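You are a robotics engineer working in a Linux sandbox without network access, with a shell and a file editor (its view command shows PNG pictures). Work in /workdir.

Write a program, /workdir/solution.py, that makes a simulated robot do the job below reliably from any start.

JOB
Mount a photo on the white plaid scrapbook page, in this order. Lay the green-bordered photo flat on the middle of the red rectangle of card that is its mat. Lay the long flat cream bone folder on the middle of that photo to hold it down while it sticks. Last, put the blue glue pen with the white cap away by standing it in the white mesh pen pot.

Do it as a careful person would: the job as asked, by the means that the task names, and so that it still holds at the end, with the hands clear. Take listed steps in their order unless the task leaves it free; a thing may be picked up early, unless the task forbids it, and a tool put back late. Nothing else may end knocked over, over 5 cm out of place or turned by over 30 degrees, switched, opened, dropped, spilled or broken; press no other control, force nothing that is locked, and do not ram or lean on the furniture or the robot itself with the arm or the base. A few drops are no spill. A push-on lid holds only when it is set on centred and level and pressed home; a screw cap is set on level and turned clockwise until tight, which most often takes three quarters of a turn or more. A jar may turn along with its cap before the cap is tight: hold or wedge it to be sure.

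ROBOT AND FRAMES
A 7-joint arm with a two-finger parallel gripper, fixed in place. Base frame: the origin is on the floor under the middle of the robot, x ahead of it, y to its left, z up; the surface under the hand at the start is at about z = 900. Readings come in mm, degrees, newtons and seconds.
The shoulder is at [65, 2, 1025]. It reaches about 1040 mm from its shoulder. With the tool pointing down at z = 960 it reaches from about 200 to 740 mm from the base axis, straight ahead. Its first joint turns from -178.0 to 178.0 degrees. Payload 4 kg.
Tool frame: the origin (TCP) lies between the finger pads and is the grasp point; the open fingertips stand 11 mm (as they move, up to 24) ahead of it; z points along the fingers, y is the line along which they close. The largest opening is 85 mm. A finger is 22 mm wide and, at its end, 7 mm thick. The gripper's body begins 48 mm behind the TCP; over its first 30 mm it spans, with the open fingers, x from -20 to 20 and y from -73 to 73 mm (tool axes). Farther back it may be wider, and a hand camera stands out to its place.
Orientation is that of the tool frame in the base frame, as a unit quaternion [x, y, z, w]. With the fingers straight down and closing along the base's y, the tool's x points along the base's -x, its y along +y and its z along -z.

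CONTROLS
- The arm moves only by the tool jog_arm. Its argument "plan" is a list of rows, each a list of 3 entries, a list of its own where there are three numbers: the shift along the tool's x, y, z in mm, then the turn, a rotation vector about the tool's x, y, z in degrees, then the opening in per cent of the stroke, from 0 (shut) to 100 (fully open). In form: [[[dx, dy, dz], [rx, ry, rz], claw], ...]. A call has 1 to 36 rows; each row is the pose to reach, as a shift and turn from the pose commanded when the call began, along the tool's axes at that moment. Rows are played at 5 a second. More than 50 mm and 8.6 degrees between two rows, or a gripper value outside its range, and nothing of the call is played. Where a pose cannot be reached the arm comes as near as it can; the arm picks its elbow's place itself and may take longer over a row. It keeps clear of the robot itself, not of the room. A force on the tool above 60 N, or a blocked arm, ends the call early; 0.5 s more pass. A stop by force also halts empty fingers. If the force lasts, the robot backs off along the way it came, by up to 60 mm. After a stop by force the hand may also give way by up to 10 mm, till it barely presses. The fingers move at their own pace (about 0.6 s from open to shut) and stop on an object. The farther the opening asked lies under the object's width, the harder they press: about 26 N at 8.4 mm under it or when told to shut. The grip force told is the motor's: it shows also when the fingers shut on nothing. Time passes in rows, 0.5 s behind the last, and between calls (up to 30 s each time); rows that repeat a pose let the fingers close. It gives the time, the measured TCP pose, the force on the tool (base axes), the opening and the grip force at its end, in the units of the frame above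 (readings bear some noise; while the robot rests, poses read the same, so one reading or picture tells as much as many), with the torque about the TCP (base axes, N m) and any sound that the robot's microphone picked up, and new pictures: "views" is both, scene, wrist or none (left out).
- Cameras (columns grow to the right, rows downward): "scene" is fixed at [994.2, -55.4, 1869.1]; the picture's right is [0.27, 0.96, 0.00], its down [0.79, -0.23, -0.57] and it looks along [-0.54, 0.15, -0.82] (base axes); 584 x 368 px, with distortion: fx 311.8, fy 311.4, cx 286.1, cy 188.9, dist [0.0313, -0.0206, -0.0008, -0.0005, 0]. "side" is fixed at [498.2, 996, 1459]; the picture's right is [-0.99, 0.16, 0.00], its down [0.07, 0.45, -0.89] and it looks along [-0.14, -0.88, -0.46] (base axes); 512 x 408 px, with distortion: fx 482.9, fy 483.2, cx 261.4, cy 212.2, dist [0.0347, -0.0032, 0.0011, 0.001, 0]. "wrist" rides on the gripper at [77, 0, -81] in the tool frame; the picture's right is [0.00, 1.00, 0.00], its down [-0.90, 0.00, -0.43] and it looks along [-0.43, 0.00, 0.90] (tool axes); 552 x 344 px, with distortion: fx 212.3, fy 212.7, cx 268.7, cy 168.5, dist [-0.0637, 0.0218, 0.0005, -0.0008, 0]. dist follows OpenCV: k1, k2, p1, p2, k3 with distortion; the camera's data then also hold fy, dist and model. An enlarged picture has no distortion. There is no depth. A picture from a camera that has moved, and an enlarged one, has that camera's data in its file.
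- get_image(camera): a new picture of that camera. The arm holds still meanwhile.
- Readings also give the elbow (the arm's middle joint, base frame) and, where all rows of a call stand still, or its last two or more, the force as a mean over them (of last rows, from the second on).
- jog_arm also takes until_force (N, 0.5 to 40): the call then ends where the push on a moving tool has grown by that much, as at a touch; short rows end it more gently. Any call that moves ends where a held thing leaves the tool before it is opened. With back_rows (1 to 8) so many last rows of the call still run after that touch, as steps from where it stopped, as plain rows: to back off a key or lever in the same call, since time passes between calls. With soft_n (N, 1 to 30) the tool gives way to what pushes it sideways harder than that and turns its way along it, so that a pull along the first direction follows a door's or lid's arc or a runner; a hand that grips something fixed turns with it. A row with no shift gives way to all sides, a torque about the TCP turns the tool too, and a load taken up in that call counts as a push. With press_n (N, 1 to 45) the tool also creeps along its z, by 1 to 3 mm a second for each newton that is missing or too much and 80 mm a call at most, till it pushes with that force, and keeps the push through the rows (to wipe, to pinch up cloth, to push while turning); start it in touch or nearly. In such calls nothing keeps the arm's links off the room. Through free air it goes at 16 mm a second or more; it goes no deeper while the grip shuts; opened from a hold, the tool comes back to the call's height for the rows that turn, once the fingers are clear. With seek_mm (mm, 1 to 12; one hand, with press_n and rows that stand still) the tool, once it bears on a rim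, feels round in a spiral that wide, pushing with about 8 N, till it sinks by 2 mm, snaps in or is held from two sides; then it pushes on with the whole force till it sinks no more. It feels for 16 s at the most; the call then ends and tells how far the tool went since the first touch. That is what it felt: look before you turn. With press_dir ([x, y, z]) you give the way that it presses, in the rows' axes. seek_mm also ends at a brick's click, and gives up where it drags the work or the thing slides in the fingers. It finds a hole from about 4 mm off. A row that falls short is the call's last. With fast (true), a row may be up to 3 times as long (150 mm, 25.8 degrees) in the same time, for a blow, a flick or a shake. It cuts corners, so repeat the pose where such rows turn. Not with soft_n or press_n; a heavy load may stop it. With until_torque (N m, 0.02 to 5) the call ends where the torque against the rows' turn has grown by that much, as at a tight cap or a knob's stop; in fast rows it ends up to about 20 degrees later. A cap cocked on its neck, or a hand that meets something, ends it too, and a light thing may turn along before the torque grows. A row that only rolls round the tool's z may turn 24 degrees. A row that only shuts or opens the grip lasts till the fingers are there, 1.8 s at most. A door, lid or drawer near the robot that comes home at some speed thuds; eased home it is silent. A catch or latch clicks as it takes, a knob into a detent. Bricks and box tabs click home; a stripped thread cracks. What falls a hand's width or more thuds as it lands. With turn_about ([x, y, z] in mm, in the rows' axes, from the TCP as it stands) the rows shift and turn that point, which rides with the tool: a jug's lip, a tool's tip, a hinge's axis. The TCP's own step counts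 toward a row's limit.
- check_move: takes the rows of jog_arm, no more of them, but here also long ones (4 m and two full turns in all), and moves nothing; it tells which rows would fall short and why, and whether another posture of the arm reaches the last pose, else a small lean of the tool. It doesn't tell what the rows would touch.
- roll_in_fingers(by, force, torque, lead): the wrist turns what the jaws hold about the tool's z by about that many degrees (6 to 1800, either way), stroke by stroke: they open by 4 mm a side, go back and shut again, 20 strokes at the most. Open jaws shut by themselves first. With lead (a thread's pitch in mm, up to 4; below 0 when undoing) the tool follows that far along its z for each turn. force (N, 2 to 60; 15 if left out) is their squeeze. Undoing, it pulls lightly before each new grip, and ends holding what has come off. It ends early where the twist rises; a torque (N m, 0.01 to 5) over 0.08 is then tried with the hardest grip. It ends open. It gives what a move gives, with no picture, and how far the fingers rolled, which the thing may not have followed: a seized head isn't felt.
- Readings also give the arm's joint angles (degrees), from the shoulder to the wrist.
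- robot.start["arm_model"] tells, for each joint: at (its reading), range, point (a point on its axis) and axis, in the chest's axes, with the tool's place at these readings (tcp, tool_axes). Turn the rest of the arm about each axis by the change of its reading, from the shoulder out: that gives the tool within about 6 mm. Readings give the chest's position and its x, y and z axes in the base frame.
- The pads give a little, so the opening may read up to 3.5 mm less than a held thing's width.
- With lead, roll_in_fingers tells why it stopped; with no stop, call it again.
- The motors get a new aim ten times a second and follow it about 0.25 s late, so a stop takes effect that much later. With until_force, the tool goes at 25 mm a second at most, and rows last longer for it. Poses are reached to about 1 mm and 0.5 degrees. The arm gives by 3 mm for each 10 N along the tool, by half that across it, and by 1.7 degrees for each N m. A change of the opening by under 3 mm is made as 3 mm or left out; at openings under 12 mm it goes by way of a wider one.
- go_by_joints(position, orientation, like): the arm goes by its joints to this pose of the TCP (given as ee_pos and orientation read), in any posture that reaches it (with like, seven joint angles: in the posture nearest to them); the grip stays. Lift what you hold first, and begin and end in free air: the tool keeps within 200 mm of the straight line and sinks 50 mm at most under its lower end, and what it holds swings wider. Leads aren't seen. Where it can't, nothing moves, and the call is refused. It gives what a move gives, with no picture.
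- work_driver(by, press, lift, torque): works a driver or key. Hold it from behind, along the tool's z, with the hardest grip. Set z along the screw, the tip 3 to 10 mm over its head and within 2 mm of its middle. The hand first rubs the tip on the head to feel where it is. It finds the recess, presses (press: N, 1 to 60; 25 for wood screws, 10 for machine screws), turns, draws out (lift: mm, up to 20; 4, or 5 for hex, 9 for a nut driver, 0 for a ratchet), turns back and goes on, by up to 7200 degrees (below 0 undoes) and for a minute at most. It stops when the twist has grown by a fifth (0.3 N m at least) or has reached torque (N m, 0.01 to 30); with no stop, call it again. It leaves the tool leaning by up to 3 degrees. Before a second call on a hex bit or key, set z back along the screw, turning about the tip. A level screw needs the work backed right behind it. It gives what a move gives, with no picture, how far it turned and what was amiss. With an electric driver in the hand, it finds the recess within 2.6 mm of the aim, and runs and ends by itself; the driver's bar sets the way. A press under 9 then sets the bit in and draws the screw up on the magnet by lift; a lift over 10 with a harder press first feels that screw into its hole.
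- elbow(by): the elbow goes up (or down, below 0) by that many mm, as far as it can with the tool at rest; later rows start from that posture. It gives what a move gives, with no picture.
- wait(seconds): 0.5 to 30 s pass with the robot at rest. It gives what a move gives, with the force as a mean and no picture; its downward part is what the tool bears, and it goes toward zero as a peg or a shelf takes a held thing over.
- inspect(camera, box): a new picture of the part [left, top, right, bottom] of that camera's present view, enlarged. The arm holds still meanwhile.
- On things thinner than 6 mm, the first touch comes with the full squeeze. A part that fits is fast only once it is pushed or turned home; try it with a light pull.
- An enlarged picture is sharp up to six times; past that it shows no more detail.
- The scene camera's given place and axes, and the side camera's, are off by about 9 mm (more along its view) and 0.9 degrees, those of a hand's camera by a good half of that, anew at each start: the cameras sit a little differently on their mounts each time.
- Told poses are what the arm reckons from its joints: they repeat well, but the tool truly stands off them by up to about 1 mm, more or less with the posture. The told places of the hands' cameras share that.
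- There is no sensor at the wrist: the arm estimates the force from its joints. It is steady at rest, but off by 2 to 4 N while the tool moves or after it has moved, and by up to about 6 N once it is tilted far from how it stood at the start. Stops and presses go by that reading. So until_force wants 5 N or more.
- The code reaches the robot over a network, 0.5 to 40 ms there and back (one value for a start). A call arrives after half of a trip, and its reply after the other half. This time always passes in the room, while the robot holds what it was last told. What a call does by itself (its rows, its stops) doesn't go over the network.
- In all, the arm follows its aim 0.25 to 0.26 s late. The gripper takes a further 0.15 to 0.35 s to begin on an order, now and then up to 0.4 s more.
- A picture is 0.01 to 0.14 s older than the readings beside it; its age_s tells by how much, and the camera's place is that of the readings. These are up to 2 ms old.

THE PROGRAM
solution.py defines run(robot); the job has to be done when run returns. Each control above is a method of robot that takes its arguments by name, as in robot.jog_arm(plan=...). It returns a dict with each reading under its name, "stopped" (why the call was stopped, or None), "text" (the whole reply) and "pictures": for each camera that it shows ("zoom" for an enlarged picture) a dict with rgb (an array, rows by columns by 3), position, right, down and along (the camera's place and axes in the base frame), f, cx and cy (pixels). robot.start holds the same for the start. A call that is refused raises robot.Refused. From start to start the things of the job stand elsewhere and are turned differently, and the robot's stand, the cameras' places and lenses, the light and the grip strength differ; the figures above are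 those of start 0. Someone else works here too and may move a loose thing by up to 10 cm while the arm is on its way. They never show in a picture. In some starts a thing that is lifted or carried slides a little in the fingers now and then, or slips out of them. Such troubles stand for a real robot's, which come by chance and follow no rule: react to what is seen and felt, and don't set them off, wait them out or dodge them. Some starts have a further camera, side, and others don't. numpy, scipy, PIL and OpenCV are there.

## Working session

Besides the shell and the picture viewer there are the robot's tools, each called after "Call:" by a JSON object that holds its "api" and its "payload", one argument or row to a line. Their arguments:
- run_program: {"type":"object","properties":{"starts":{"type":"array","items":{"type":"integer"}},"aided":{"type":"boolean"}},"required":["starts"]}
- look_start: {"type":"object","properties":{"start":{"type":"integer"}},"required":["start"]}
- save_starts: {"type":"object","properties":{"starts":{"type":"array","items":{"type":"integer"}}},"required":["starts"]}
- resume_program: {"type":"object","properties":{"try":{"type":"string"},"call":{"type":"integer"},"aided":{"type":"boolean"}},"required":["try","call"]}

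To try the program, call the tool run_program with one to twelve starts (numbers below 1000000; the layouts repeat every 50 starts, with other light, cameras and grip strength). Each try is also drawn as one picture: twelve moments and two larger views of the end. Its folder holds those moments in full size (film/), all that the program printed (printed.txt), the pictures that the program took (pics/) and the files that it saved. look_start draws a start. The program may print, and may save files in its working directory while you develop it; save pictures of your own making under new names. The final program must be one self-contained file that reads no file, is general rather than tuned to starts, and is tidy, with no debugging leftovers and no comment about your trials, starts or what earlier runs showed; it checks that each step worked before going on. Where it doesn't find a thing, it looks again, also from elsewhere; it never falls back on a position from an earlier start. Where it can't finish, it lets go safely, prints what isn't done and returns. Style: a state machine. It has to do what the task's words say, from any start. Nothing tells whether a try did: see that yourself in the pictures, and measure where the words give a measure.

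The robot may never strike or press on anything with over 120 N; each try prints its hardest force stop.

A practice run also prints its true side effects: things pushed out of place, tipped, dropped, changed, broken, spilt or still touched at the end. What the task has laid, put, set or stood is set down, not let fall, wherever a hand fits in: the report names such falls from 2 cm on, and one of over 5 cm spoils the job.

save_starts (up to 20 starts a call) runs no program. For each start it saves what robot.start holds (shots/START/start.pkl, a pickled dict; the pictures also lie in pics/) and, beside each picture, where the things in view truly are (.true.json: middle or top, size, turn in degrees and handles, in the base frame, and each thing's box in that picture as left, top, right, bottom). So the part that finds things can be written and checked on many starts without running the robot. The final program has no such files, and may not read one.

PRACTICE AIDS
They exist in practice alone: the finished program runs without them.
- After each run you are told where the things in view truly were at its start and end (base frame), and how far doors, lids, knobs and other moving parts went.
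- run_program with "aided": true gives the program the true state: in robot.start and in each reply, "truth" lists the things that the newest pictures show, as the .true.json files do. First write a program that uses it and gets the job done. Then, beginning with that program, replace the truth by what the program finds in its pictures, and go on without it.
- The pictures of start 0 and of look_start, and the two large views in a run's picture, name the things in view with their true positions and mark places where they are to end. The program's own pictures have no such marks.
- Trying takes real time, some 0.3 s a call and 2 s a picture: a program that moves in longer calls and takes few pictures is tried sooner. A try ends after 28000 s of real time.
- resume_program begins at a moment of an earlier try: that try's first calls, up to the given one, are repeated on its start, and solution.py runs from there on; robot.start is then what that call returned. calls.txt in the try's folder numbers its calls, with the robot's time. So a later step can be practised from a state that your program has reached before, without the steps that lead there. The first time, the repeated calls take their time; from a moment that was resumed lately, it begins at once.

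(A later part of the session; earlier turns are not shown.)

Call:
{"api": "run_program", "payload": {
  "starts": [30,31,32,33,34,35,36,37,38,39],
  "aided": true
}}

```text
start 30: the program ran to its end; ended at 222 s after 106 calls; force stops 0; side effects: none; picture: runs/015_start30/film.png
truly, at the start (base frame, mm): green matted photo middle [320.0, 80.0, 900.0], its own corners [[271.0, 147.0, 900.0], [280.0, 7.0, 900.0], [369.0, 13.0, 900.0], [360.0, 153.0, 900.0]], 100% lying open; red matted photo middle [685.0, 95.0, 903.0], its own corners [[642.0, 24.0, 903.0], [767.0, 86.0, 903.0], [728.0, 166.0, 903.0], [602.0, 104.0, 903.0]], 100% lying open; bone folder middle [221.0, 107.0, 903.0], turned 96.0 degrees; glue pen middle [682.0, -197.0, 909.0], turned -84.0 degrees; pen pot middle [258.0, 374.0, 949.0], turned -86.0 degrees
truly, at the end (base frame, mm): green matted photo middle [684.0, 94.0, 904.0], its own corners [[728.0, 164.0, 904.0], [602.0, 104.0, 904.0], [640.0, 24.0, 904.0], [766.0, 84.0, 904.0]], 100% lying open; red matted photo middle [685.0, 95.0, 903.0], its own corners [[642.0, 24.0, 903.0], [768.0, 86.0, 903.0], [729.0, 166.0, 903.0], [603.0, 104.0, 903.0]], 100% lying open; bone folder middle [682.0, 94.0, 907.0], turned 26.0 degrees; glue pen middle [258.0, 353.0, 964.0], turned 1.0 degrees; pen pot middle [258.0, 374.0, 949.0], turned -86.0 degrees; pen cap middle [259.0, 341.0, 1011.0], turned 1.0 degrees; rubber roller middle [480.0, 660.0, 916.0], turned to 0.0 degrees (shut 0.0, open 360.0); top drawer middle [407.0, 450.0, 779.0], slid to 0.0 (shut 0.0, open 475.0); journaling card middle [600.0, 460.0, 900.0], its own corners [[567.0, 513.0, 900.0], [558.0, 414.0, 900.0], [633.0, 407.0, 900.0], [642.0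, 506.0, 900.0]], 100% lying open
truly, parts that move: tape gun cover turns from 0 (shut) to 120 (open) degrees: -0 at the start, -0 to -0 on the way, -0 at the end; top drawer slides from 0 (shut) to 475 (open) mm: 0 at the start, 0 to 0 on the way, 0 at the end; embosser lever turns from 0 (shut) to 30 (open) degrees: -0 at the start, -0 to -0 on the way, -0 at the end; rubber roller turns from 0 (shut) to 360 (open) degrees: 0 at the start, 0 to 0 on the way, 0 at the end; left cupboard door turns from 0 (shut) to 108 (open) degrees: 0 at the start, 0 to 0 on the way, 0 at the end; second drawer slides from 0 (shut) to 475 (open) mm: 0 at the start, 0 to 0 on the way, 0 at the end
All done.

start 31: the program ran to its end; ended at 224 s after 110 calls; force stops 0; side effects: none; picture: runs/015_start31/film.png
truly, at the start (base frame, mm): green matted photo middle [320.0, -20.0, 900.0], its own corners [[271.0, 47.0, 900.0], [280.0, -93.0, 900.0], [369.0, -87.0, 900.0], [360.0, 53.0, 900.0]], 100% lying open; red matted photo middle [685.0, -5.0, 903.0], its own corners [[642.0, -76.0, 903.0], [767.0, -14.0, 903.0], [728.0, 66.0, 903.0], [602.0, 4.0, 903.0]], 100% lying open; bone folder middle [240.0, 202.0, 903.0], turned -24.0 degrees; glue pen middle [682.0, -297.0, 909.0], turned -84.0 degrees; pen pot middle [365.0, 433.0, 949.0], turned -76.0 degrees; round paper ornament middle [558.0, -140.0, 905.0], turned 0.0 degrees; bow tail middle [534.0, -220.0, 906.0]; striped paper ornament middle [570.0, -182.0, 905.0], turned 1.0 degrees; paper bell middle [549.0, -223.0, 905.0], turned 0.0 degrees; plaid scrapbook page middle [650.0, -100.0, 903.0], its own corners [[497.0, -252.0, 903.0], [802.0, -253.0, 903.0], [802.0, 52.0, 903.0],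 [498.0, 52.0, 903.0]], 100% lying open; bow tail middle [571.0, -255.0, 903.0]; adhesive roll middle [311.0, -359.0, 910.0], turned 0.0 degrees; tape gun cover middle [285.0, -388.0, 934.0], turned to -0.0 degrees (shut 0.0, open 120.0); hanging twine middle [701.0, -149.0, 904.0]
truly, at the end (base frame, mm): green matted photo middle [690.0, -1.0, 904.0], its own corners [[733.0, 70.0, 904.0], [607.0, 8.0, 904.0], [647.0, -72.0, 904.0], [772.0, -10.0, 904.0]], 100% lying open; red matted photo middle [685.0, -5.0, 903.0], its own corners [[642.0, -76.0, 903.0], [767.0, -14.0, 903.0], [728.0, 66.0, 903.0], [602.0, 4.0, 903.0]], 100% lying open; bone folder middle [690.0, -1.0, 907.0], turned 26.0 degrees; glue pen middle [367.0, 411.0, 965.0], turned 14.0 degrees; pen pot middle [365.0, 433.0, 949.0], turned -76.0 degrees; pen cap middle [370.0, 401.0, 1012.0], turned 14.0 degrees; rubber roller middle [480.0, 560.0, 916.0], turned to 0.0 degrees (shut 0.0, open 360.0); brayer roller middle [551.0, 559.0, 910.0], turned -90.0 degrees; journaling card middle [600.0, 360.0, 900.0], its own corners [[567.0, 413.0, 900.0], [558.0, 313.0, 900.0], [634.0, 307.0, 900.0], [642.0, 406.0, 900.0]], 100% lying open; top drawer middle [407.0, 350.0, 779.0], slid to 0.0 (shut 0.0, open 475.0)
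truly, parts that move: tape gun cover turns from 0 (shut) to 120 (open) degrees: -0 at the start, -0 to -0 on the way, -0 at the end; tape gun roller turns from 0 (shut) to 360 (open) degrees: 0 at the start, 0 to 0 on the way, 0 at the end; tape gun trigger slides from 0 (shut) to 6 (open) mm: -0 at the start, -0 to -0 on the way, -0 at the end; rubber roller turns from 0 (shut) to 360 (open) degrees: 0 at the start, 0 to 0 on the way, 0 at the end; top drawer slides from 0 (shut) to 475 (open) mm: 0 at the start, 0 to 0 on the way, 0 at the end; left cupboard door turns from 0 (shut) to 108 (open) degrees: 0 at the start, 0 to 0 on the way, 0 at the end; second drawer slides from 0 (shut) to 475 (open) mm: 0 at the start, 0 to 0 on the way, 0 at the end; embosser lever turns from 0 (shut) to 30 (open) degrees: -0 at the start, -0 to -0 on the way, -0 at the end
All done.

start 32: the program ran to its end; ended at 248 s after 118 calls; force stops 0; side effects: none; picture: runs/015_start32/film.png
truly, at the start (base frame, mm): green matted photo middle [320.0, 30.0, 900.0], its own corners [[271.0, 97.0, 900.0], [280.0, -43.0, 900.0], [369.0, -37.0, 900.0], [360.0, 103.0, 900.0]], 100% lying open; red matted photo middle [685.0, 45.0, 903.0], its own corners [[642.0, -26.0, 903.0], [767.0, 36.0, 903.0], [728.0, 116.0, 903.0], [602.0, 54.0, 903.0]], 100% lying open; bone folder middle [307.0, 264.0, 903.0], turned -49.0 degrees; glue pen middle [682.0, -247.0, 909.0], turned -84.0 degrees; pen pot middle [276.0, 453.0, 949.0], turned 76.0 degrees; journaling card middle [600.0, 410.0, 900.0], its own corners [[567.0, 463.0, 900.0], [558.0, 363.0, 900.0], [634.0, 357.0, 900.0], [642.0, 456.0, 900.0]], 100% lying open; top drawer middle [407.0, 400.0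, 779.0], slid to 0.0 (shut 0.0, open 475.0)
truly, at the end (base frame, mm): green matted photo middle [684.0, 45.0, 904.0], its own corners [[727.0, 116.0, 904.0], [602.0, 54.0, 904.0], [641.0, -26.0, 904.0], [766.0, 36.0, 904.0]], 100% lying open; red matted photo middle [685.0, 45.0, 903.0], its own corners [[642.0, -26.0, 903.0], [767.0, 36.0, 903.0], [728.0, 116.0, 903.0], [602.0, 54.0, 903.0]], 100% lying open; bone folder middle [684.0, 43.0, 907.0], turned 26.0 degrees; glue pen middle [276.0, 431.0, 965.0], turned -1.0 degrees; pen pot middle [276.0, 453.0, 949.0], turned 76.0 degrees; pen cap middle [275.0, 421.0, 1012.0], turned -1.0 degrees; rubber roller middle [480.0, 610.0, 916.0], turned to 0.0 degrees (shut 0.0, open 360.0); brayer roller middle [551.0, 609.0, 910.0], turned -90.0 degrees; top drawer middle [407.0, 400.0, 779.0], slid to 0.0 (shut 0.0, open 475.0); journaling card middle [600.0, 410.0, 900.0], its own corners [[567.0, 463.0, 900.0], [558.0, 363.0, 900.0], [634.0, 357.0, 900.0], [642.0, 456.0, 900.0]], 100% lying open
truly, parts that move: top drawer slides from 0 (shut) to 475 (open) mm: 0 at the start, 0 to 0 on the way, 0 at the end; tape gun cover turns from 0 (shut) to 120 (open) degrees: -0 at the start, -0 to -0 on the way, -0 at the end; rubber roller turns from 0 (shut) to 360 (open) degrees: 0 at the start, 0 to 0 on the way, 0 at the end; embosser lever turns from 0 (shut) to 30 (open) degrees: -0 at the start, -0 to -0 on the way, -0 at the end; left cupboard door turns from 0 (shut) to 108 (open) degrees: 0 at the start, 0 to 0 on the way, 0 at the end; second drawer slides from 0 (shut) to 475 (open) mm: 0 at the start, 0 to 0 on the way, 0 at the end
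PICK_FOLDER: the bone folder is no longer where it was
All done.

start 33: the program ran to its end; ended at 267 s after 140 calls; force stops 0; side effects: none; picture: runs/015_start33/film.png
truly, at the start (base frame, mm): green matted photo middle [320.0, 30.0, 900.0], its own corners [[271.0, 97.0, 900.0], [280.0, -43.0, 900.0], [369.0, -37.0, 900.0], [360.0, 103.0, 900.0]], 100% lying open; red matted photo middle [685.0, 45.0, 903.0], its own corners [[642.0, -26.0, 903.0], [767.0, 36.0, 903.0], [728.0, 116.0, 903.0], [602.0, 54.0, 903.0]], 100% lying open; bone folder middle [281.0, 193.0, 903.0], turned 152.0 degrees; glue pen middle [682.0, -247.0, 909.0], turned -84.0 degrees; pen pot middle [311.0, 453.0, 949.0], turned -2.0 degrees; round paper ornament middle [558.0, -90.0, 905.0], turned 0.0 degrees; bow tail middle [534.0, -170.0, 906.0]; paper bell middle [549.0, -173.0, 905.0], turned 0.0 degrees; striped paper ornament middle [570.0, -132.0, 905.0], turned 1.0 degrees; bow tail middle [575.0, -152.0, 904.0]; adhesive roll middle [311.0, -309.0, 910.0], turned 0.0 degrees; bow tail middle [571.0, -205.0, 903.0]; tape gun cover middle [285.0, -338.0, 934.0], turned to -0.0 degrees (shut 0.0, open 120.0); plaid scrapbook page middle [650.0, -50.0, 903.0], its own corners [[497.0, -202.0, 903.0], [802.0, -203.0, 903.0], [802.0, 102.0, 903.0], [498.0, 102.0, 903.0]], 100% lying open; tape gun middle [291.0, -372.0, 915.0], turned 0.0 degrees; tape gun roller middle [393.0, -391.0, 919.0], turned to 0.0 degrees (shut 0.0, open 360.0)
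truly, at the end (base frame, mm): green matted photo middle [686.0, 46.0, 904.0], its own corners [[724.0, 119.0, 904.0], [603.0, 49.0, 904.0], [647.0, -28.0, 904.0], [768.0, 42.0, 904.0]], 100% lying open; red matted photo middle [685.0, 45.0, 903.0], its own corners [[644.0, -27.0, 903.0], [768.0, 38.0, 903.0], [727.0, 117.0, 903.0], [602.0, 52.0, 903.0]], 100% lying open; bone folder middle [684.0, 46.0, 907.0], turned 30.0 degrees; glue pen middle [311.0, 431.0, 964.0], turned 1.0 degrees; pen pot middle [311.0, 453.0, 949.0], turned -2.0 degrees; pen cap middle [311.0, 420.0, 1012.0], turned 1.0 degrees; rubber roller middle [480.0, 610.0, 916.0], turned to 0.0 degrees (shut 0.0, open 360.0); brayer roller middle [551.0, 609.0, 910.0], turned -90.0 degrees; top drawer middle [407.0, 400.0, 779.0], slid to 0.0 (shut 0.0, open 475.0); journaling card middle [600.0, 410.0, 900.0], its own corners [[567.0, 463.0, 900.0], [558.0, 363.0, 900.0], [634.0, 357.0, 900.0], [642.0, 456.0, 900.0]], 100% lying open
truly, parts that move: tape gun cover turns from 0 (shut) to 120 (open) degrees: -0 at the start, -0 to -0 on the way, -0 at the end; tape gun roller turns from 0 (shut) to 360 (open) degrees: 0 at the start, 0 to 0 on the way, 0 at the end; tape gun trigger slides from 0 (shut) to 6 (open) mm: -0 at the start, -0 to -0 on the way, -0 at the end; rubber roller turns from 0 (shut) to 360 (open) degrees: 0 at the start, 0 to 0 on the way, 0 at the end; top drawer slides from 0 (shut) to 475 (open) mm: 0 at the start, 0 to 0 on the way, 0 at the end; embosser lever turns from 0 (shut) to 30 (open) degrees: -0 at the start, -0 to -0 on the way, -0 at the end; left cupboard door turns from 0 (shut) to 108 (open) degrees: 0 at the start, 0 to 0 on the way, 0 at the end; second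 drawer slides from 0 (shut) to 475 (open) mm: 0 at the start, 0 to 0 on the way, 0 at the end
LAY_FOLDER: stopped in row 17: the held thing left the tool; the commanded pose is now the measured one
LAY_FOLDER: stopped in row 14: the held thing left the tool; the commanded pose is now the measured one
All done.

start 34: the program ran to its end; ended at 288 s after 142 calls; force stops 0; side effects: none; picture: runs/015_start34/film.png
truly, at the start (base frame, mm): green matted photo middle [370.0, 30.0, 900.0], its own corners [[321.0, 97.0, 900.0], [330.0, -43.0, 900.0], [419.0, -37.0, 900.0], [410.0, 103.0, 900.0]], 100% lying open; red matted photo middle [735.0, 45.0, 903.0], its own corners [[692.0, -26.0, 903.0], [817.0, 36.0, 903.0], [778.0, 116.0, 903.0], [652.0, 54.0, 903.0]], 100% lying open; bone folder middle [278.0, 113.0, 903.0], turned -110.0 degrees; glue pen middle [732.0, -247.0, 909.0], turned -84.0 degrees; pen pot middle [276.0, 304.0, 949.0], turned -34.0 degrees
truly, at the end (base frame, mm): green matted photo middle [734.0, 43.0, 904.0], its own corners [[778.0, 114.0, 904.0], [652.0, 53.0, 904.0], [691.0, -27.0, 904.0], [817.0, 34.0, 904.0]], 100% lying open; red matted photo middle [735.0, 45.0, 903.0], its own corners [[692.0, -26.0, 903.0], [817.0, 36.0, 903.0], [778.0, 115.0, 903.0], [652.0, 54.0, 903.0]], 100% lying open; bone folder middle [727.0, 43.0, 907.0], turned 27.0 degrees; glue pen middle [279.0, 283.0, 964.0], turned 15.0 degrees; pen pot middle [276.0, 304.0, 949.0], turned -34.0 degrees; pen cap middle [281.0, 273.0, 1012.0], turned 15.0 degrees; rubber roller middle [530.0, 610.0, 916.0], turned to 0.0 degrees (shut 0.0, open 360.0); top drawer middle [457.0, 400.0, 779.0], slid to 0.0 (shut 0.0, open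 475.0)
truly, parts that move: tape gun cover turns from 0 (shut) to 120 (open) degrees: -0 at the start, -0 to -0 on the way, -0 at the end; tape gun trigger slides from 0 (shut) to 6 (open) mm: -0 at the start, -0 to -0 on the way, -0 at the end; tape gun roller turns from 0 (shut) to 360 (open) degrees: 0 at the start, 0 to 0 on the way, 0 at the end; rubber roller turns from 0 (shut) to 360 (open) degrees: 0 at the start, 0 to 0 on the way, 0 at the end; top drawer slides from 0 (shut) to 475 (open) mm: 0 at the start, 0 to 0 on the way, 0 at the end; left cupboard door turns from 0 (shut) to 108 (open) degrees: 0 at the start, 0 to 0 on the way, 0 at the end; second drawer slides from 0 (shut) to 475 (open) mm: 0 at the start, 0 to 0 on the way, 0 at the end
PICK_FOLDER: the bone folder is no longer where it was
LAY_FOLDER: the bone folder isn't in the fingers
STAND_PEN: stopped in row 4: the held thing left the tool; the commanded pose is now the measured one
All done.

start 35: the program ran to its end; ended at 281 s after 140 calls; force stops 0; side effects: none; picture: runs/015_start35/film.png
truly, at the start (base frame, mm): green matted photo middle [370.0, 30.0, 900.0], its own corners [[321.0, 97.0, 900.0], [330.0, -43.0, 900.0], [419.0, -37.0, 900.0], [410.0, 103.0, 900.0]], 100% lying open; red matted photo middle [735.0, 45.0, 903.0], its own corners [[692.0, -26.0, 903.0], [817.0, 36.0, 903.0], [778.0, 116.0, 903.0], [652.0, 54.0, 903.0]], 100% lying open; bone folder middle [322.0, 311.0, 903.0], turned 157.0 degrees; glue pen middle [732.0, -247.0, 909.0], turned -84.0 degrees; pen pot middle [406.0, 529.0, 949.0], turned 60.0 degrees; round paper ornament middle [608.0, -90.0, 905.0], turned 0.0 degrees; paper bell middle [599.0, -173.0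, 905.0], turned 0.0 degrees; striped paper ornament middle [620.0, -132.0, 905.0], turned 1.0 degrees; adhesive roll middle [361.0, -309.0, 910.0], turned 0.0 degrees; tape gun cover middle [335.0, -338.0, 934.0], turned to -0.0 degrees (shut 0.0, open 120.0); plaid scrapbook page middle [700.0, -50.0, 903.0], its own corners [[547.0, -202.0, 903.0], [852.0, -203.0, 903.0], [852.0, 102.0, 903.0], [548.0, 102.0, 903.0]], 100% lying open; tape gun middle [341.0, -372.0, 915.0], turned 0.0 degrees
truly, at the end (base frame, mm): green matted photo middle [732.0, 47.0, 904.0], its own corners [[774.0, 118.0, 904.0], [649.0, 55.0, 904.0], [690.0, -25.0, 904.0], [815.0, 39.0, 904.0]], 100% lying open; red matted photo middle [734.0, 46.0, 903.0], its own corners [[691.0, -25.0, 903.0], [817.0, 38.0, 903.0], [777.0, 117.0, 903.0], [652.0, 54.0, 903.0]], 100% lying open; bone folder middle [732.0, 46.0, 907.0], turned 27.0 degrees; glue pen middle [397.0, 509.0, 965.0], turned -19.0 degrees; pen pot middle [406.0, 529.0, 949.0], turned 60.0 degrees; pen cap middle [393.0, 500.0, 1012.0], turned -19.0 degrees; rubber roller middle [530.0, 610.0, 916.0], turned to 0.0 degrees (shut 0.0, open 360.0); brayer roller middle [601.0, 609.0, 910.0], turned -90.0 degrees; journaling card middle [650.0, 410.0, 900.0], its own corners [[617.0, 463.0, 900.0], [608.0, 363.0, 900.0], [684.0, 357.0, 900.0], [692.0, 456.0, 900.0]], 100% lying open; top drawer middle [457.0, 400.0, 779.0], slid to 0.0 (shut 0.0, open 475.0)
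truly, parts that move: tape gun cover turns from 0 (shut) to 120 (open) degrees: -0 at the start, -0 to -0 on the way, -0 at the end; tape gun trigger slides from 0 (shut) to 6 (open) mm: -0 at the start, -0 to -0 on the way, -0 at the end; tape gun roller turns from 0 (shut) to 360 (open) degrees: 0 at the start, 0 to 0 on the way, 0 at the end; rubber roller turns from 0 (shut) to 360 (open) degrees: 0 at the start, 0 to 0 on the way, 0 at the end; top drawer slides from 0 (shut) to 475 (open) mm: 0 at the start, 0 to 0 on the way, 0 at the end; left cupboard door turns from 0 (shut) to 108 (open) degrees: 0 at the start, 0 to 0 on the way, 0 at the end; second drawer slides from 0 (shut) to 475 (open) mm: 0 at the start, 0 to 0 on the way, 0 at the end; embossing die slides from 0 (shut) to 12 (open) mm: -0 at the start, -0 to -0 on the way, -0 at the end
LAY_FOLDER: stopped in row 11: the held thing left the tool; the commanded pose is now the measured one
LAY_FOLDER: stopped in row 13: the held thing left the tool; the commanded pose is now the measured one
All done.

start 36: the program ran to its end; ended at 245 s after 123 calls; force stops 0; side effects: none; picture: runs/015_start36/film.png
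truly, at the start (base frame, mm): green matted photo middle [320.0, -20.0, 900.0], its own corners [[271.0, 47.0, 900.0], [280.0, -93.0, 900.0], [369.0, -87.0, 900.0], [360.0, 53.0, 900.0]], 100% lying open; red matted photo middle [685.0, -5.0, 903.0], its own corners [[642.0, -76.0, 903.0], [767.0, -14.0, 903.0], [728.0, 66.0, 903.0], [602.0, 4.0, 903.0]], 100% lying open; bone folder middle [406.0, 353.0, 903.0], turned -20.0 degrees; glue pen middle [682.0, -297.0, 909.0], turned -84.0 degrees; pen pot middle [391.0, 479.0, 949.0], turned 102.0 degrees; bow tail middle [534.0, -220.0, 906.0]; round paper ornament middle [558.0, -140.0, 905.0], turned 0.0 degrees; paper bell middle [549.0, -223.0, 905.0], turned 0.0 degrees; striped paper ornament middle [570.0, -182.0, 905.0], turned 1.0 degrees; adhesive roll middle [311.0, -359.0, 910.0], turned 0.0 degrees; bow tail middle [575.0, -202.0, 904.0]; tape gun cover middle [285.0, -388.0, 934.0], turned to -0.0 degrees (shut 0.0, open 120.0); bow tail middle [571.0, -255.0, 903.0]; tape gun middle [291.0, -422.0, 915.0], turned 0.0 degrees; plaid scrapbook page middle [650.0, -100.0, 903.0], its own corners [[497.0, -252.0, 903.0], [802.0, -253.0, 903.0], [802.0, 52.0, 903.0], [498.0, 52.0, 903.0]], 100% lying open; tape gun roller middle [393.0, -441.0, 919.0], turned to 0.0 degrees (shut 0.0, open 360.0)
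truly, at the end (base frame, mm): green matted photo middle [686.0, -5.0, 904.0], its own corners [[729.0, 66.0, 904.0], [604.0, 3.0, 904.0], [644.0, -76.0, 904.0], [769.0, -13.0, 904.0]], 100% lying open; red matted photo middle [685.0, -5.0, 903.0], its own corners [[642.0, -76.0, 903.0], [768.0, -14.0, 903.0], [729.0, 66.0, 903.0], [603.0, 4.0, 903.0]], 100% lying open; bone folder middle [686.0, -6.0, 907.0], turned 27.0 degrees; glue pen middle [390.0, 457.0, 965.0], turned 0.0 degrees; pen pot middle [391.0, 479.0, 949.0], turned 102.0 degrees; pen cap middle [390.0, 447.0, 1012.0], turned 0.0 degrees; rubber roller middle [480.0, 560.0, 916.0], turned to 0.0 degrees (shut 0.0, open 360.0); brayer roller middle [551.0, 559.0, 910.0], turned -90.0 degrees; journaling card middle [600.0, 360.0, 900.0], its own corners [[567.0, 413.0, 900.0], [558.0, 313.0, 900.0], [634.0, 307.0, 900.0], [642.0, 406.0, 900.0]], 100% lying open
truly, parts that move: tape gun cover turns from 0 (shut) to 120 (open) degrees: -0 at the start, -0 to -0 on the way, -0 at the end; tape gun roller turns from 0 (shut) to 360 (open) degrees: 0 at the start, 0 to 0 on the way, 0 at the end; tape gun trigger slides from 0 (shut) to 6 (open) mm: -0 at the start, -0 to -0 on the way, -0 at the end; rubber roller turns from 0 (shut) to 360 (open) degrees: 0 at the start, 0 to 0 on the way, 0 at the end; embosser lever turns from 0 (shut) to 30 (open) degrees: -0 at the start, -0 to -0 on the way, -0 at the end; embossing die slides from 0 (shut) to 12 (open) mm: -0 at the start, -0 to -0 on the way, -0 at the end
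LAY_FOLDER: stopped in row 24: the held thing left the tool; the commanded pose is now the measured one
All done.

start 37: the program ran to its end; ended at 220 s after 106 calls; force stops 0; side effects: none; picture: runs/015_start37/film.png
truly, at the start (base frame, mm): green matted photo middle [370.0, 30.0, 900.0], its own corners [[321.0, 97.0, 900.0], [330.0, -43.0, 900.0], [419.0, -37.0, 900.0], [410.0, 103.0, 900.0]], 100% lying open; red matted photo middle [735.0, 45.0, 903.0], its own corners [[692.0, -26.0, 903.0], [817.0, 36.0, 903.0], [778.0, 116.0, 903.0], [652.0, 54.0, 903.0]], 100% lying open; bone folder middle [233.0, 194.0, 903.0], turned 91.0 degrees; glue pen middle [732.0, -247.0, 909.0], turned -84.0 degrees; pen pot middle [331.0, 511.0, 949.0], turned 140.0 degrees; adhesive roll middle [361.0, -309.0, 910.0], turned 0.0 degrees; tape gun cover middle [335.0, -338.0, 934.0], turned to -0.0 degrees (shut 0.0, open 120.0); round paper ornament middle [608.0, -90.0, 905.0], turned 0.0 degrees; paper bell middle [599.0, -173.0, 905.0], turned 0.0 degrees; striped paper ornament middle [620.0, -132.0, 905.0], turned 1.0 degrees; tape gun middle [341.0, -372.0, 915.0], turned 0.0 degrees; bow tail middle [621.0, -205.0, 903.0]; tape gun roller middle [443.0, -391.0, 919.0], turned to 0.0 degrees (shut 0.0, open 360.0)
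truly, at the end (base frame, mm): green matted photo middle [734.0, 46.0, 904.0], its own corners [[777.0, 117.0, 904.0], [652.0, 55.0, 904.0], [691.0, -25.0, 904.0], [817.0, 38.0, 904.0]], 100% lying open; red matted photo middle [734.0, 46.0, 903.0], its own corners [[691.0, -25.0, 903.0], [817.0, 38.0, 903.0], [777.0, 117.0, 903.0], [652.0, 54.0, 903.0]], 100% lying open; bone folder middle [736.0, 46.0, 907.0], turned 26.0 degrees; glue pen middle [330.0, 488.0, 965.0], turned 0.0 degrees; pen pot middle [331.0, 511.0, 949.0], turned 140.0 degrees; pen cap middle [330.0, 479.0, 1012.0], turned 0.0 degrees; rubber roller middle [530.0, 610.0, 916.0], turned to 0.0 degrees (shut 0.0, open 360.0); brayer roller middle [601.0, 609.0, 910.0], turned -90.0 degrees
truly, parts that move: tape gun cover turns from 0 (shut) to 120 (open) degrees: -0 at the start, -0 to -0 on the way, -0 at the end; tape gun roller turns from 0 (shut) to 360 (open) degrees: 0 at the start, 0 to 0 on the way, 0 at the end; tape gun trigger slides from 0 (shut) to 6 (open) mm: -0 at the start, -0 to -0 on the way, -0 at the end; rubber roller turns from 0 (shut) to 360 (open) degrees: 0 at the start, 0 to 0 on the way, 0 at the end; top drawer slides from 0 (shut) to 475 (open) mm: 0 at the start, 0 to 0 on the way, 0 at the end; left cupboard door turns from 0 (shut) to 108 (open) degrees: 0 at the start, 0 to 0 on the way, 0 at the end; second drawer slides from 0 (shut) to 475 (open) mm: 0 at the start, 0 to 0 on the way, 0 at the end
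All done.

start 38: the program ran to its end; ended at 216 s after 106 calls; force stops 0; side effects: none; picture: runs/015_start38/film.png
truly, at the start (base frame, mm): green matted photo middle [320.0, 80.0, 900.0], its own corners [[271.0, 147.0, 900.0], [280.0, 7.0, 900.0], [369.0, 13.0, 900.0], [360.0, 153.0, 900.0]], 100% lying open; red matted photo middle [685.0, 95.0, 903.0], its own corners [[642.0, 24.0, 903.0], [767.0, 86.0, 903.0], [728.0, 166.0, 903.0], [602.0, 104.0, 903.0]], 100% lying open; bone folder middle [233.0, 138.0, 903.0], turned 76.0 degrees; glue pen middle [682.0, -197.0, 909.0], turned -84.0 degrees; pen pot middle [293.0, 506.0, 949.0], turned 59.0 degrees; bow tail middle [534.0, -120.0, 906.0]; paper bell middle [549.0, -123.0, 905.0], turned 0.0 degrees; round paper ornament middle [558.0, -40.0, 905.0], turned 0.0 degrees; striped paper ornament middle [570.0, -82.0, 905.0], turned 1.0 degrees; adhesive roll middle [311.0, -259.0, 910.0], turned 0.0 degrees; tape gun cover middle [285.0, -288.0, 934.0], turned to -0.0 degrees (shut 0.0, open 120.0); bow tail middle [571.0, -155.0, 903.0]; tape gun middle [291.0, -322.0, 915.0], turned 0.0 degrees; tape gun roller middle [393.0, -341.0, 919.0], turned to 0.0 degrees (shut 0.0, open 360.0); plaid scrapbook page middle [650.0, 0.0, 903.0], its own corners [[497.0, -152.0, 903.0], [802.0, -153.0, 903.0], [802.0, 152.0, 903.0], [498.0, 152.0, 903.0]], 100% lying open; hanging twine middle [690.0, -127.0, 904.0]
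truly, at the end (base frame, mm): green matted photo middle [685.0, 95.0, 904.0], its own corners [[728.0, 165.0, 904.0], [602.0, 104.0, 904.0], [641.0, 24.0, 904.0], [767.0, 85.0, 904.0]], 100% lying open; red matted photo middle [685.0, 95.0, 903.0], its own corners [[642.0, 24.0, 903.0], [767.0, 86.0, 903.0], [728.0, 166.0, 903.0], [602.0, 104.0, 903.0]], 100% lying open; bone folder middle [685.0, 93.0, 907.0], turned 26.0 degrees; glue pen middle [294.0, 484.0, 965.0], turned 1.0 degrees; pen pot middle [293.0, 506.0, 949.0], turned 59.0 degrees; pen cap middle [294.0, 474.0, 1012.0], turned 1.0 degrees; rubber roller middle [480.0, 660.0, 916.0], turned to 0.0 degrees (shut 0.0, open 360.0); brayer roller middle [551.0, 659.0, 910.0], turned -90.0 degrees; journaling card middle [600.0, 460.0, 900.0], its own corners [[567.0, 513.0, 900.0], [558.0, 413.0, 900.0], [634.0, 407.0, 900.0], [642.0, 506.0, 900.0]], 100% lying open
truly, parts that move: tape gun cover turns from 0 (shut) to 120 (open) degrees: -0 at the start, -0 to -0 on the way, -0 at the end; tape gun roller turns from 0 (shut) to 360 (open) degrees: 0 at the start, 0 to 0 on the way, 0 at the end; tape gun trigger slides from 0 (shut) to 6 (open) mm: -0 at the start, -0 to -0 on the way, -0 at the end; rubber roller turns from 0 (shut) to 360 (open) degrees: 0 at the start, 0 to 0 on the way, 0 at the end; embosser lever turns from 0 (shut) to 30 (open) degrees: -0 at the start, -0 to -0 on the way, -0 at the end
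All done.

start 39: the program ran to its end; ended at 245 s after 118 calls; force stops 0; side effects: none; picture: runs/015_start39/film.png
truly, at the start (base frame, mm): green matted photo middle [320.0, 30.0, 900.0], its own corners [[271.0, 97.0, 900.0], [280.0, -43.0, 900.0], [369.0, -37.0, 900.0], [360.0, 103.0, 900.0]], 100% lying open; red matted photo middle [685.0, 45.0, 903.0], its own corners [[642.0, -26.0, 903.0], [767.0, 36.0, 903.0], [728.0, 116.0, 903.0], [602.0, 54.0, 903.0]], 100% lying open; bone folder middle [411.0, 176.0, 903.0], turned -63.0 degrees; glue pen middle [682.0, -247.0, 909.0], turned -84.0 degrees; pen pot middle [262.0, 507.0, 949.0], turned 114.0 degrees
truly, at the end (base frame, mm): green matted photo middle [685.0, 44.0, 904.0], its own corners [[728.0, 115.0, 904.0], [602.0, 53.0, 904.0], [642.0, -27.0, 904.0], [767.0, 35.0, 904.0]], 100% lying open; red matted photo middle [685.0, 45.0, 903.0], its own corners [[642.0, -26.0, 903.0], [767.0, 36.0, 903.0], [728.0, 116.0, 903.0], [602.0, 54.0, 903.0]], 100% lying open; bone folder middle [685.0, 46.0, 907.0], turned 26.0 degrees; glue pen middle [262.0, 486.0, 964.0], turned 1.0 degrees; pen pot middle [262.0, 507.0, 949.0], turned 114.0 degrees; pen cap middle [261.0, 475.0, 1011.0], turned 1.0 degrees; rubber roller middle [480.0, 610.0, 916.0], turned to 0.0 degrees (shut 0.0, open 360.0); brayer roller middle [551.0, 609.0, 910.0], turned -90.0 degrees
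truly, parts that move: tape gun cover turns from 0 (shut) to 120 (open) degrees: -0 at the start, -0 to -0 on the way, -0 at the end; tape gun roller turns from 0 (shut) to 360 (open) degrees: 0 at the start, 0 to 0 on the way, 0 at the end; tape gun trigger slides from 0 (shut) to 6 (open) mm: -0 at the start, -0 to -0 on the way, -0 at the end; rubber roller turns from 0 (shut) to 360 (open) degrees: 0 at the start, 0 to 0 on the way, 0 at the end; embosser lever turns from 0 (shut) to 30 (open) degrees: -0 at the start, -0 to -0 on the way, -0 at the end; embossing die slides from 0 (shut) to 12 (open) mm: -0 at the start, -0 to -0 on the way, -0 at the end
PICK_FOLDER: the bone folder is no longer where it was
All done.
```

```bash
cd /workdir && ls && python s.py 015
```

```text
build.sh
cam.py
dev.py
ds.py
e.py
ed.py
hook.py
kin.py
lib0.py
mont.py
pics
runs
s.py
shots
solution.py
src
start0
t.py
t10.py
t11.py
t2.py
t3.py
t4.py
t5.py
t6.py
t7.py
t8.py
t9.py
tab.py
v
015_start30 S sl pi ca la cP pF lF cF fN pN rN fN tc sN cN
     sl find pen pot 1 [257.8, 380.1, 900.0] -0.0 s0.52 err -0.2 6.1 -0.0
     pF find pen pot 1 [259.3, 379.8, 900.0] -0.0 s0.65 err 1.3 5.8 -0.0
015_start31 S sl pi ca la cP pF lF cF fN pN rN fN tc sN cN
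     sl find bone folder 1 [245.4, 199.6, 900.0] -23.4 s0.77 err 5.4 -2.4 0.6
015_start32 S sl pi ca la cP pF pF lF cF fN pN rN fN tc sN cN
     S find red mat 5 [684.5, 44.1, 903.4] 26.2 s0.80 err -0.5 -0.9 -0.2
     la find end of the photo 1 [676.4, 38.9, 904.2] 26.5 s0.58 err -6.6 -5.1 -12.0
     pF truth moved bone folder [307.0, 264.0, 903.0] -> [366.0, 286.0, 903.0] -53.0 0
     pF confirm bone folder [312.5, 261.2, 900.0] -47.1 s0.28 err -53.5 -24.8 5.9
     pF EXC Setback('the bone folder is no longer where it was')
015_start33 S sl pi ca la cP pF lF cF pF lF cF pF lF cF fN pN rN fN tc sN cN
     lF EXC Setback('stopped in row 17: the held thing left the tool; the commanded pose is now the measured one')
     lF EXC Setback('stopped in row 14: the held thing left the tool; the commanded pose is now the measured one')
     cF find bone folder 1 [682.5, 56.8, 900.0] 34.0 s0.79 err 0.5 0.8 1.0
     pF find bone folder 1 [682.5, 56.6, 900.0] 33.8 s0.81 err 0.5 0.6 0.8
015_start34 S sl pi ca la cP pF pF lF cF fN pN rN fN tc sN cN fN tc sN cN
     pF truth moved bone folder [278.0, 113.0, 903.0] -> [286.0, 51.0, 903.0] -112.0 0
     pF truth moved bone folder [286.0, 51.0, 903.0] -> [289.0, 21.0, 903.0] -112.0 0
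     pF confirm bone folder [277.6, 113.7, 900.0] -106.5 s0.36 err -11.4 92.7 5.5
     pF EXC Setback('the bone folder is no longer where it was')
     lF INHAND bone folder [-11.1  -0.2  21.3] -> [-14.7  -0.3  21.2]
     lF EXC Setback("the bone folder isn't in the fingers")
     sN truth moved glue pen [411.0, -104.0, 907.0] -> [412.0, -100.0, 907.0] 0.0 90
     sN EXC Setback('stopped in row 4: the held thing left the tool; the commanded pose is now the measured one')
015_start35 S sl pi ca la cP pF lF cF pF lF cF pF lF cF fN pN rN fN tc sN cN
     lF EXC Setback('stopped in row 11: the held thing left the tool; the commanded pose is now the measured one')
     lF EXC Setback('stopped in row 13: the held thing left the tool; the commanded pose is now the measured one')
015_start36 S sl pi ca la cP pF lF cF pF lF cF fN pN rN fN tc sN cN
     sl find bone folder 1 [406.4, 353.7, 900.0] -18.3 s0.42 err 0.4 0.7 1.7
     lF EXC Setback('stopped in row 24: the held thing left the tool; the commanded pose is now the measured one')
015_start37 S sl pi ca la cP pF lF cF fN pN rN fN tc sN cN
     sl find bone folder 1 [223.5, 61.8, 900.0] -92.5 s0.23 err -9.5 -132.2 176.5
015_start38 S sl pi ca la cP pF lF cF fN pN rN fN tc sN cN
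015_start39 S sl pi ca la cP pF pF lF cF fN pN rN fN tc sN cN
     pF truth moved bone folder [411.0, 176.0, 903.0] -> [415.0, 238.0, 903.0] -63.0 0
     pF truth moved bone folder [415.0, 238.0, 903.0] -> [416.0, 247.0, 903.0] -63.0 0
     pF confirm bone folder [406.4, 180.9, 900.0] -63.6 s0.17 err -9.6 -66.1 -0.6
     pF EXC Setback('the bone folder is no longer where it was')
```

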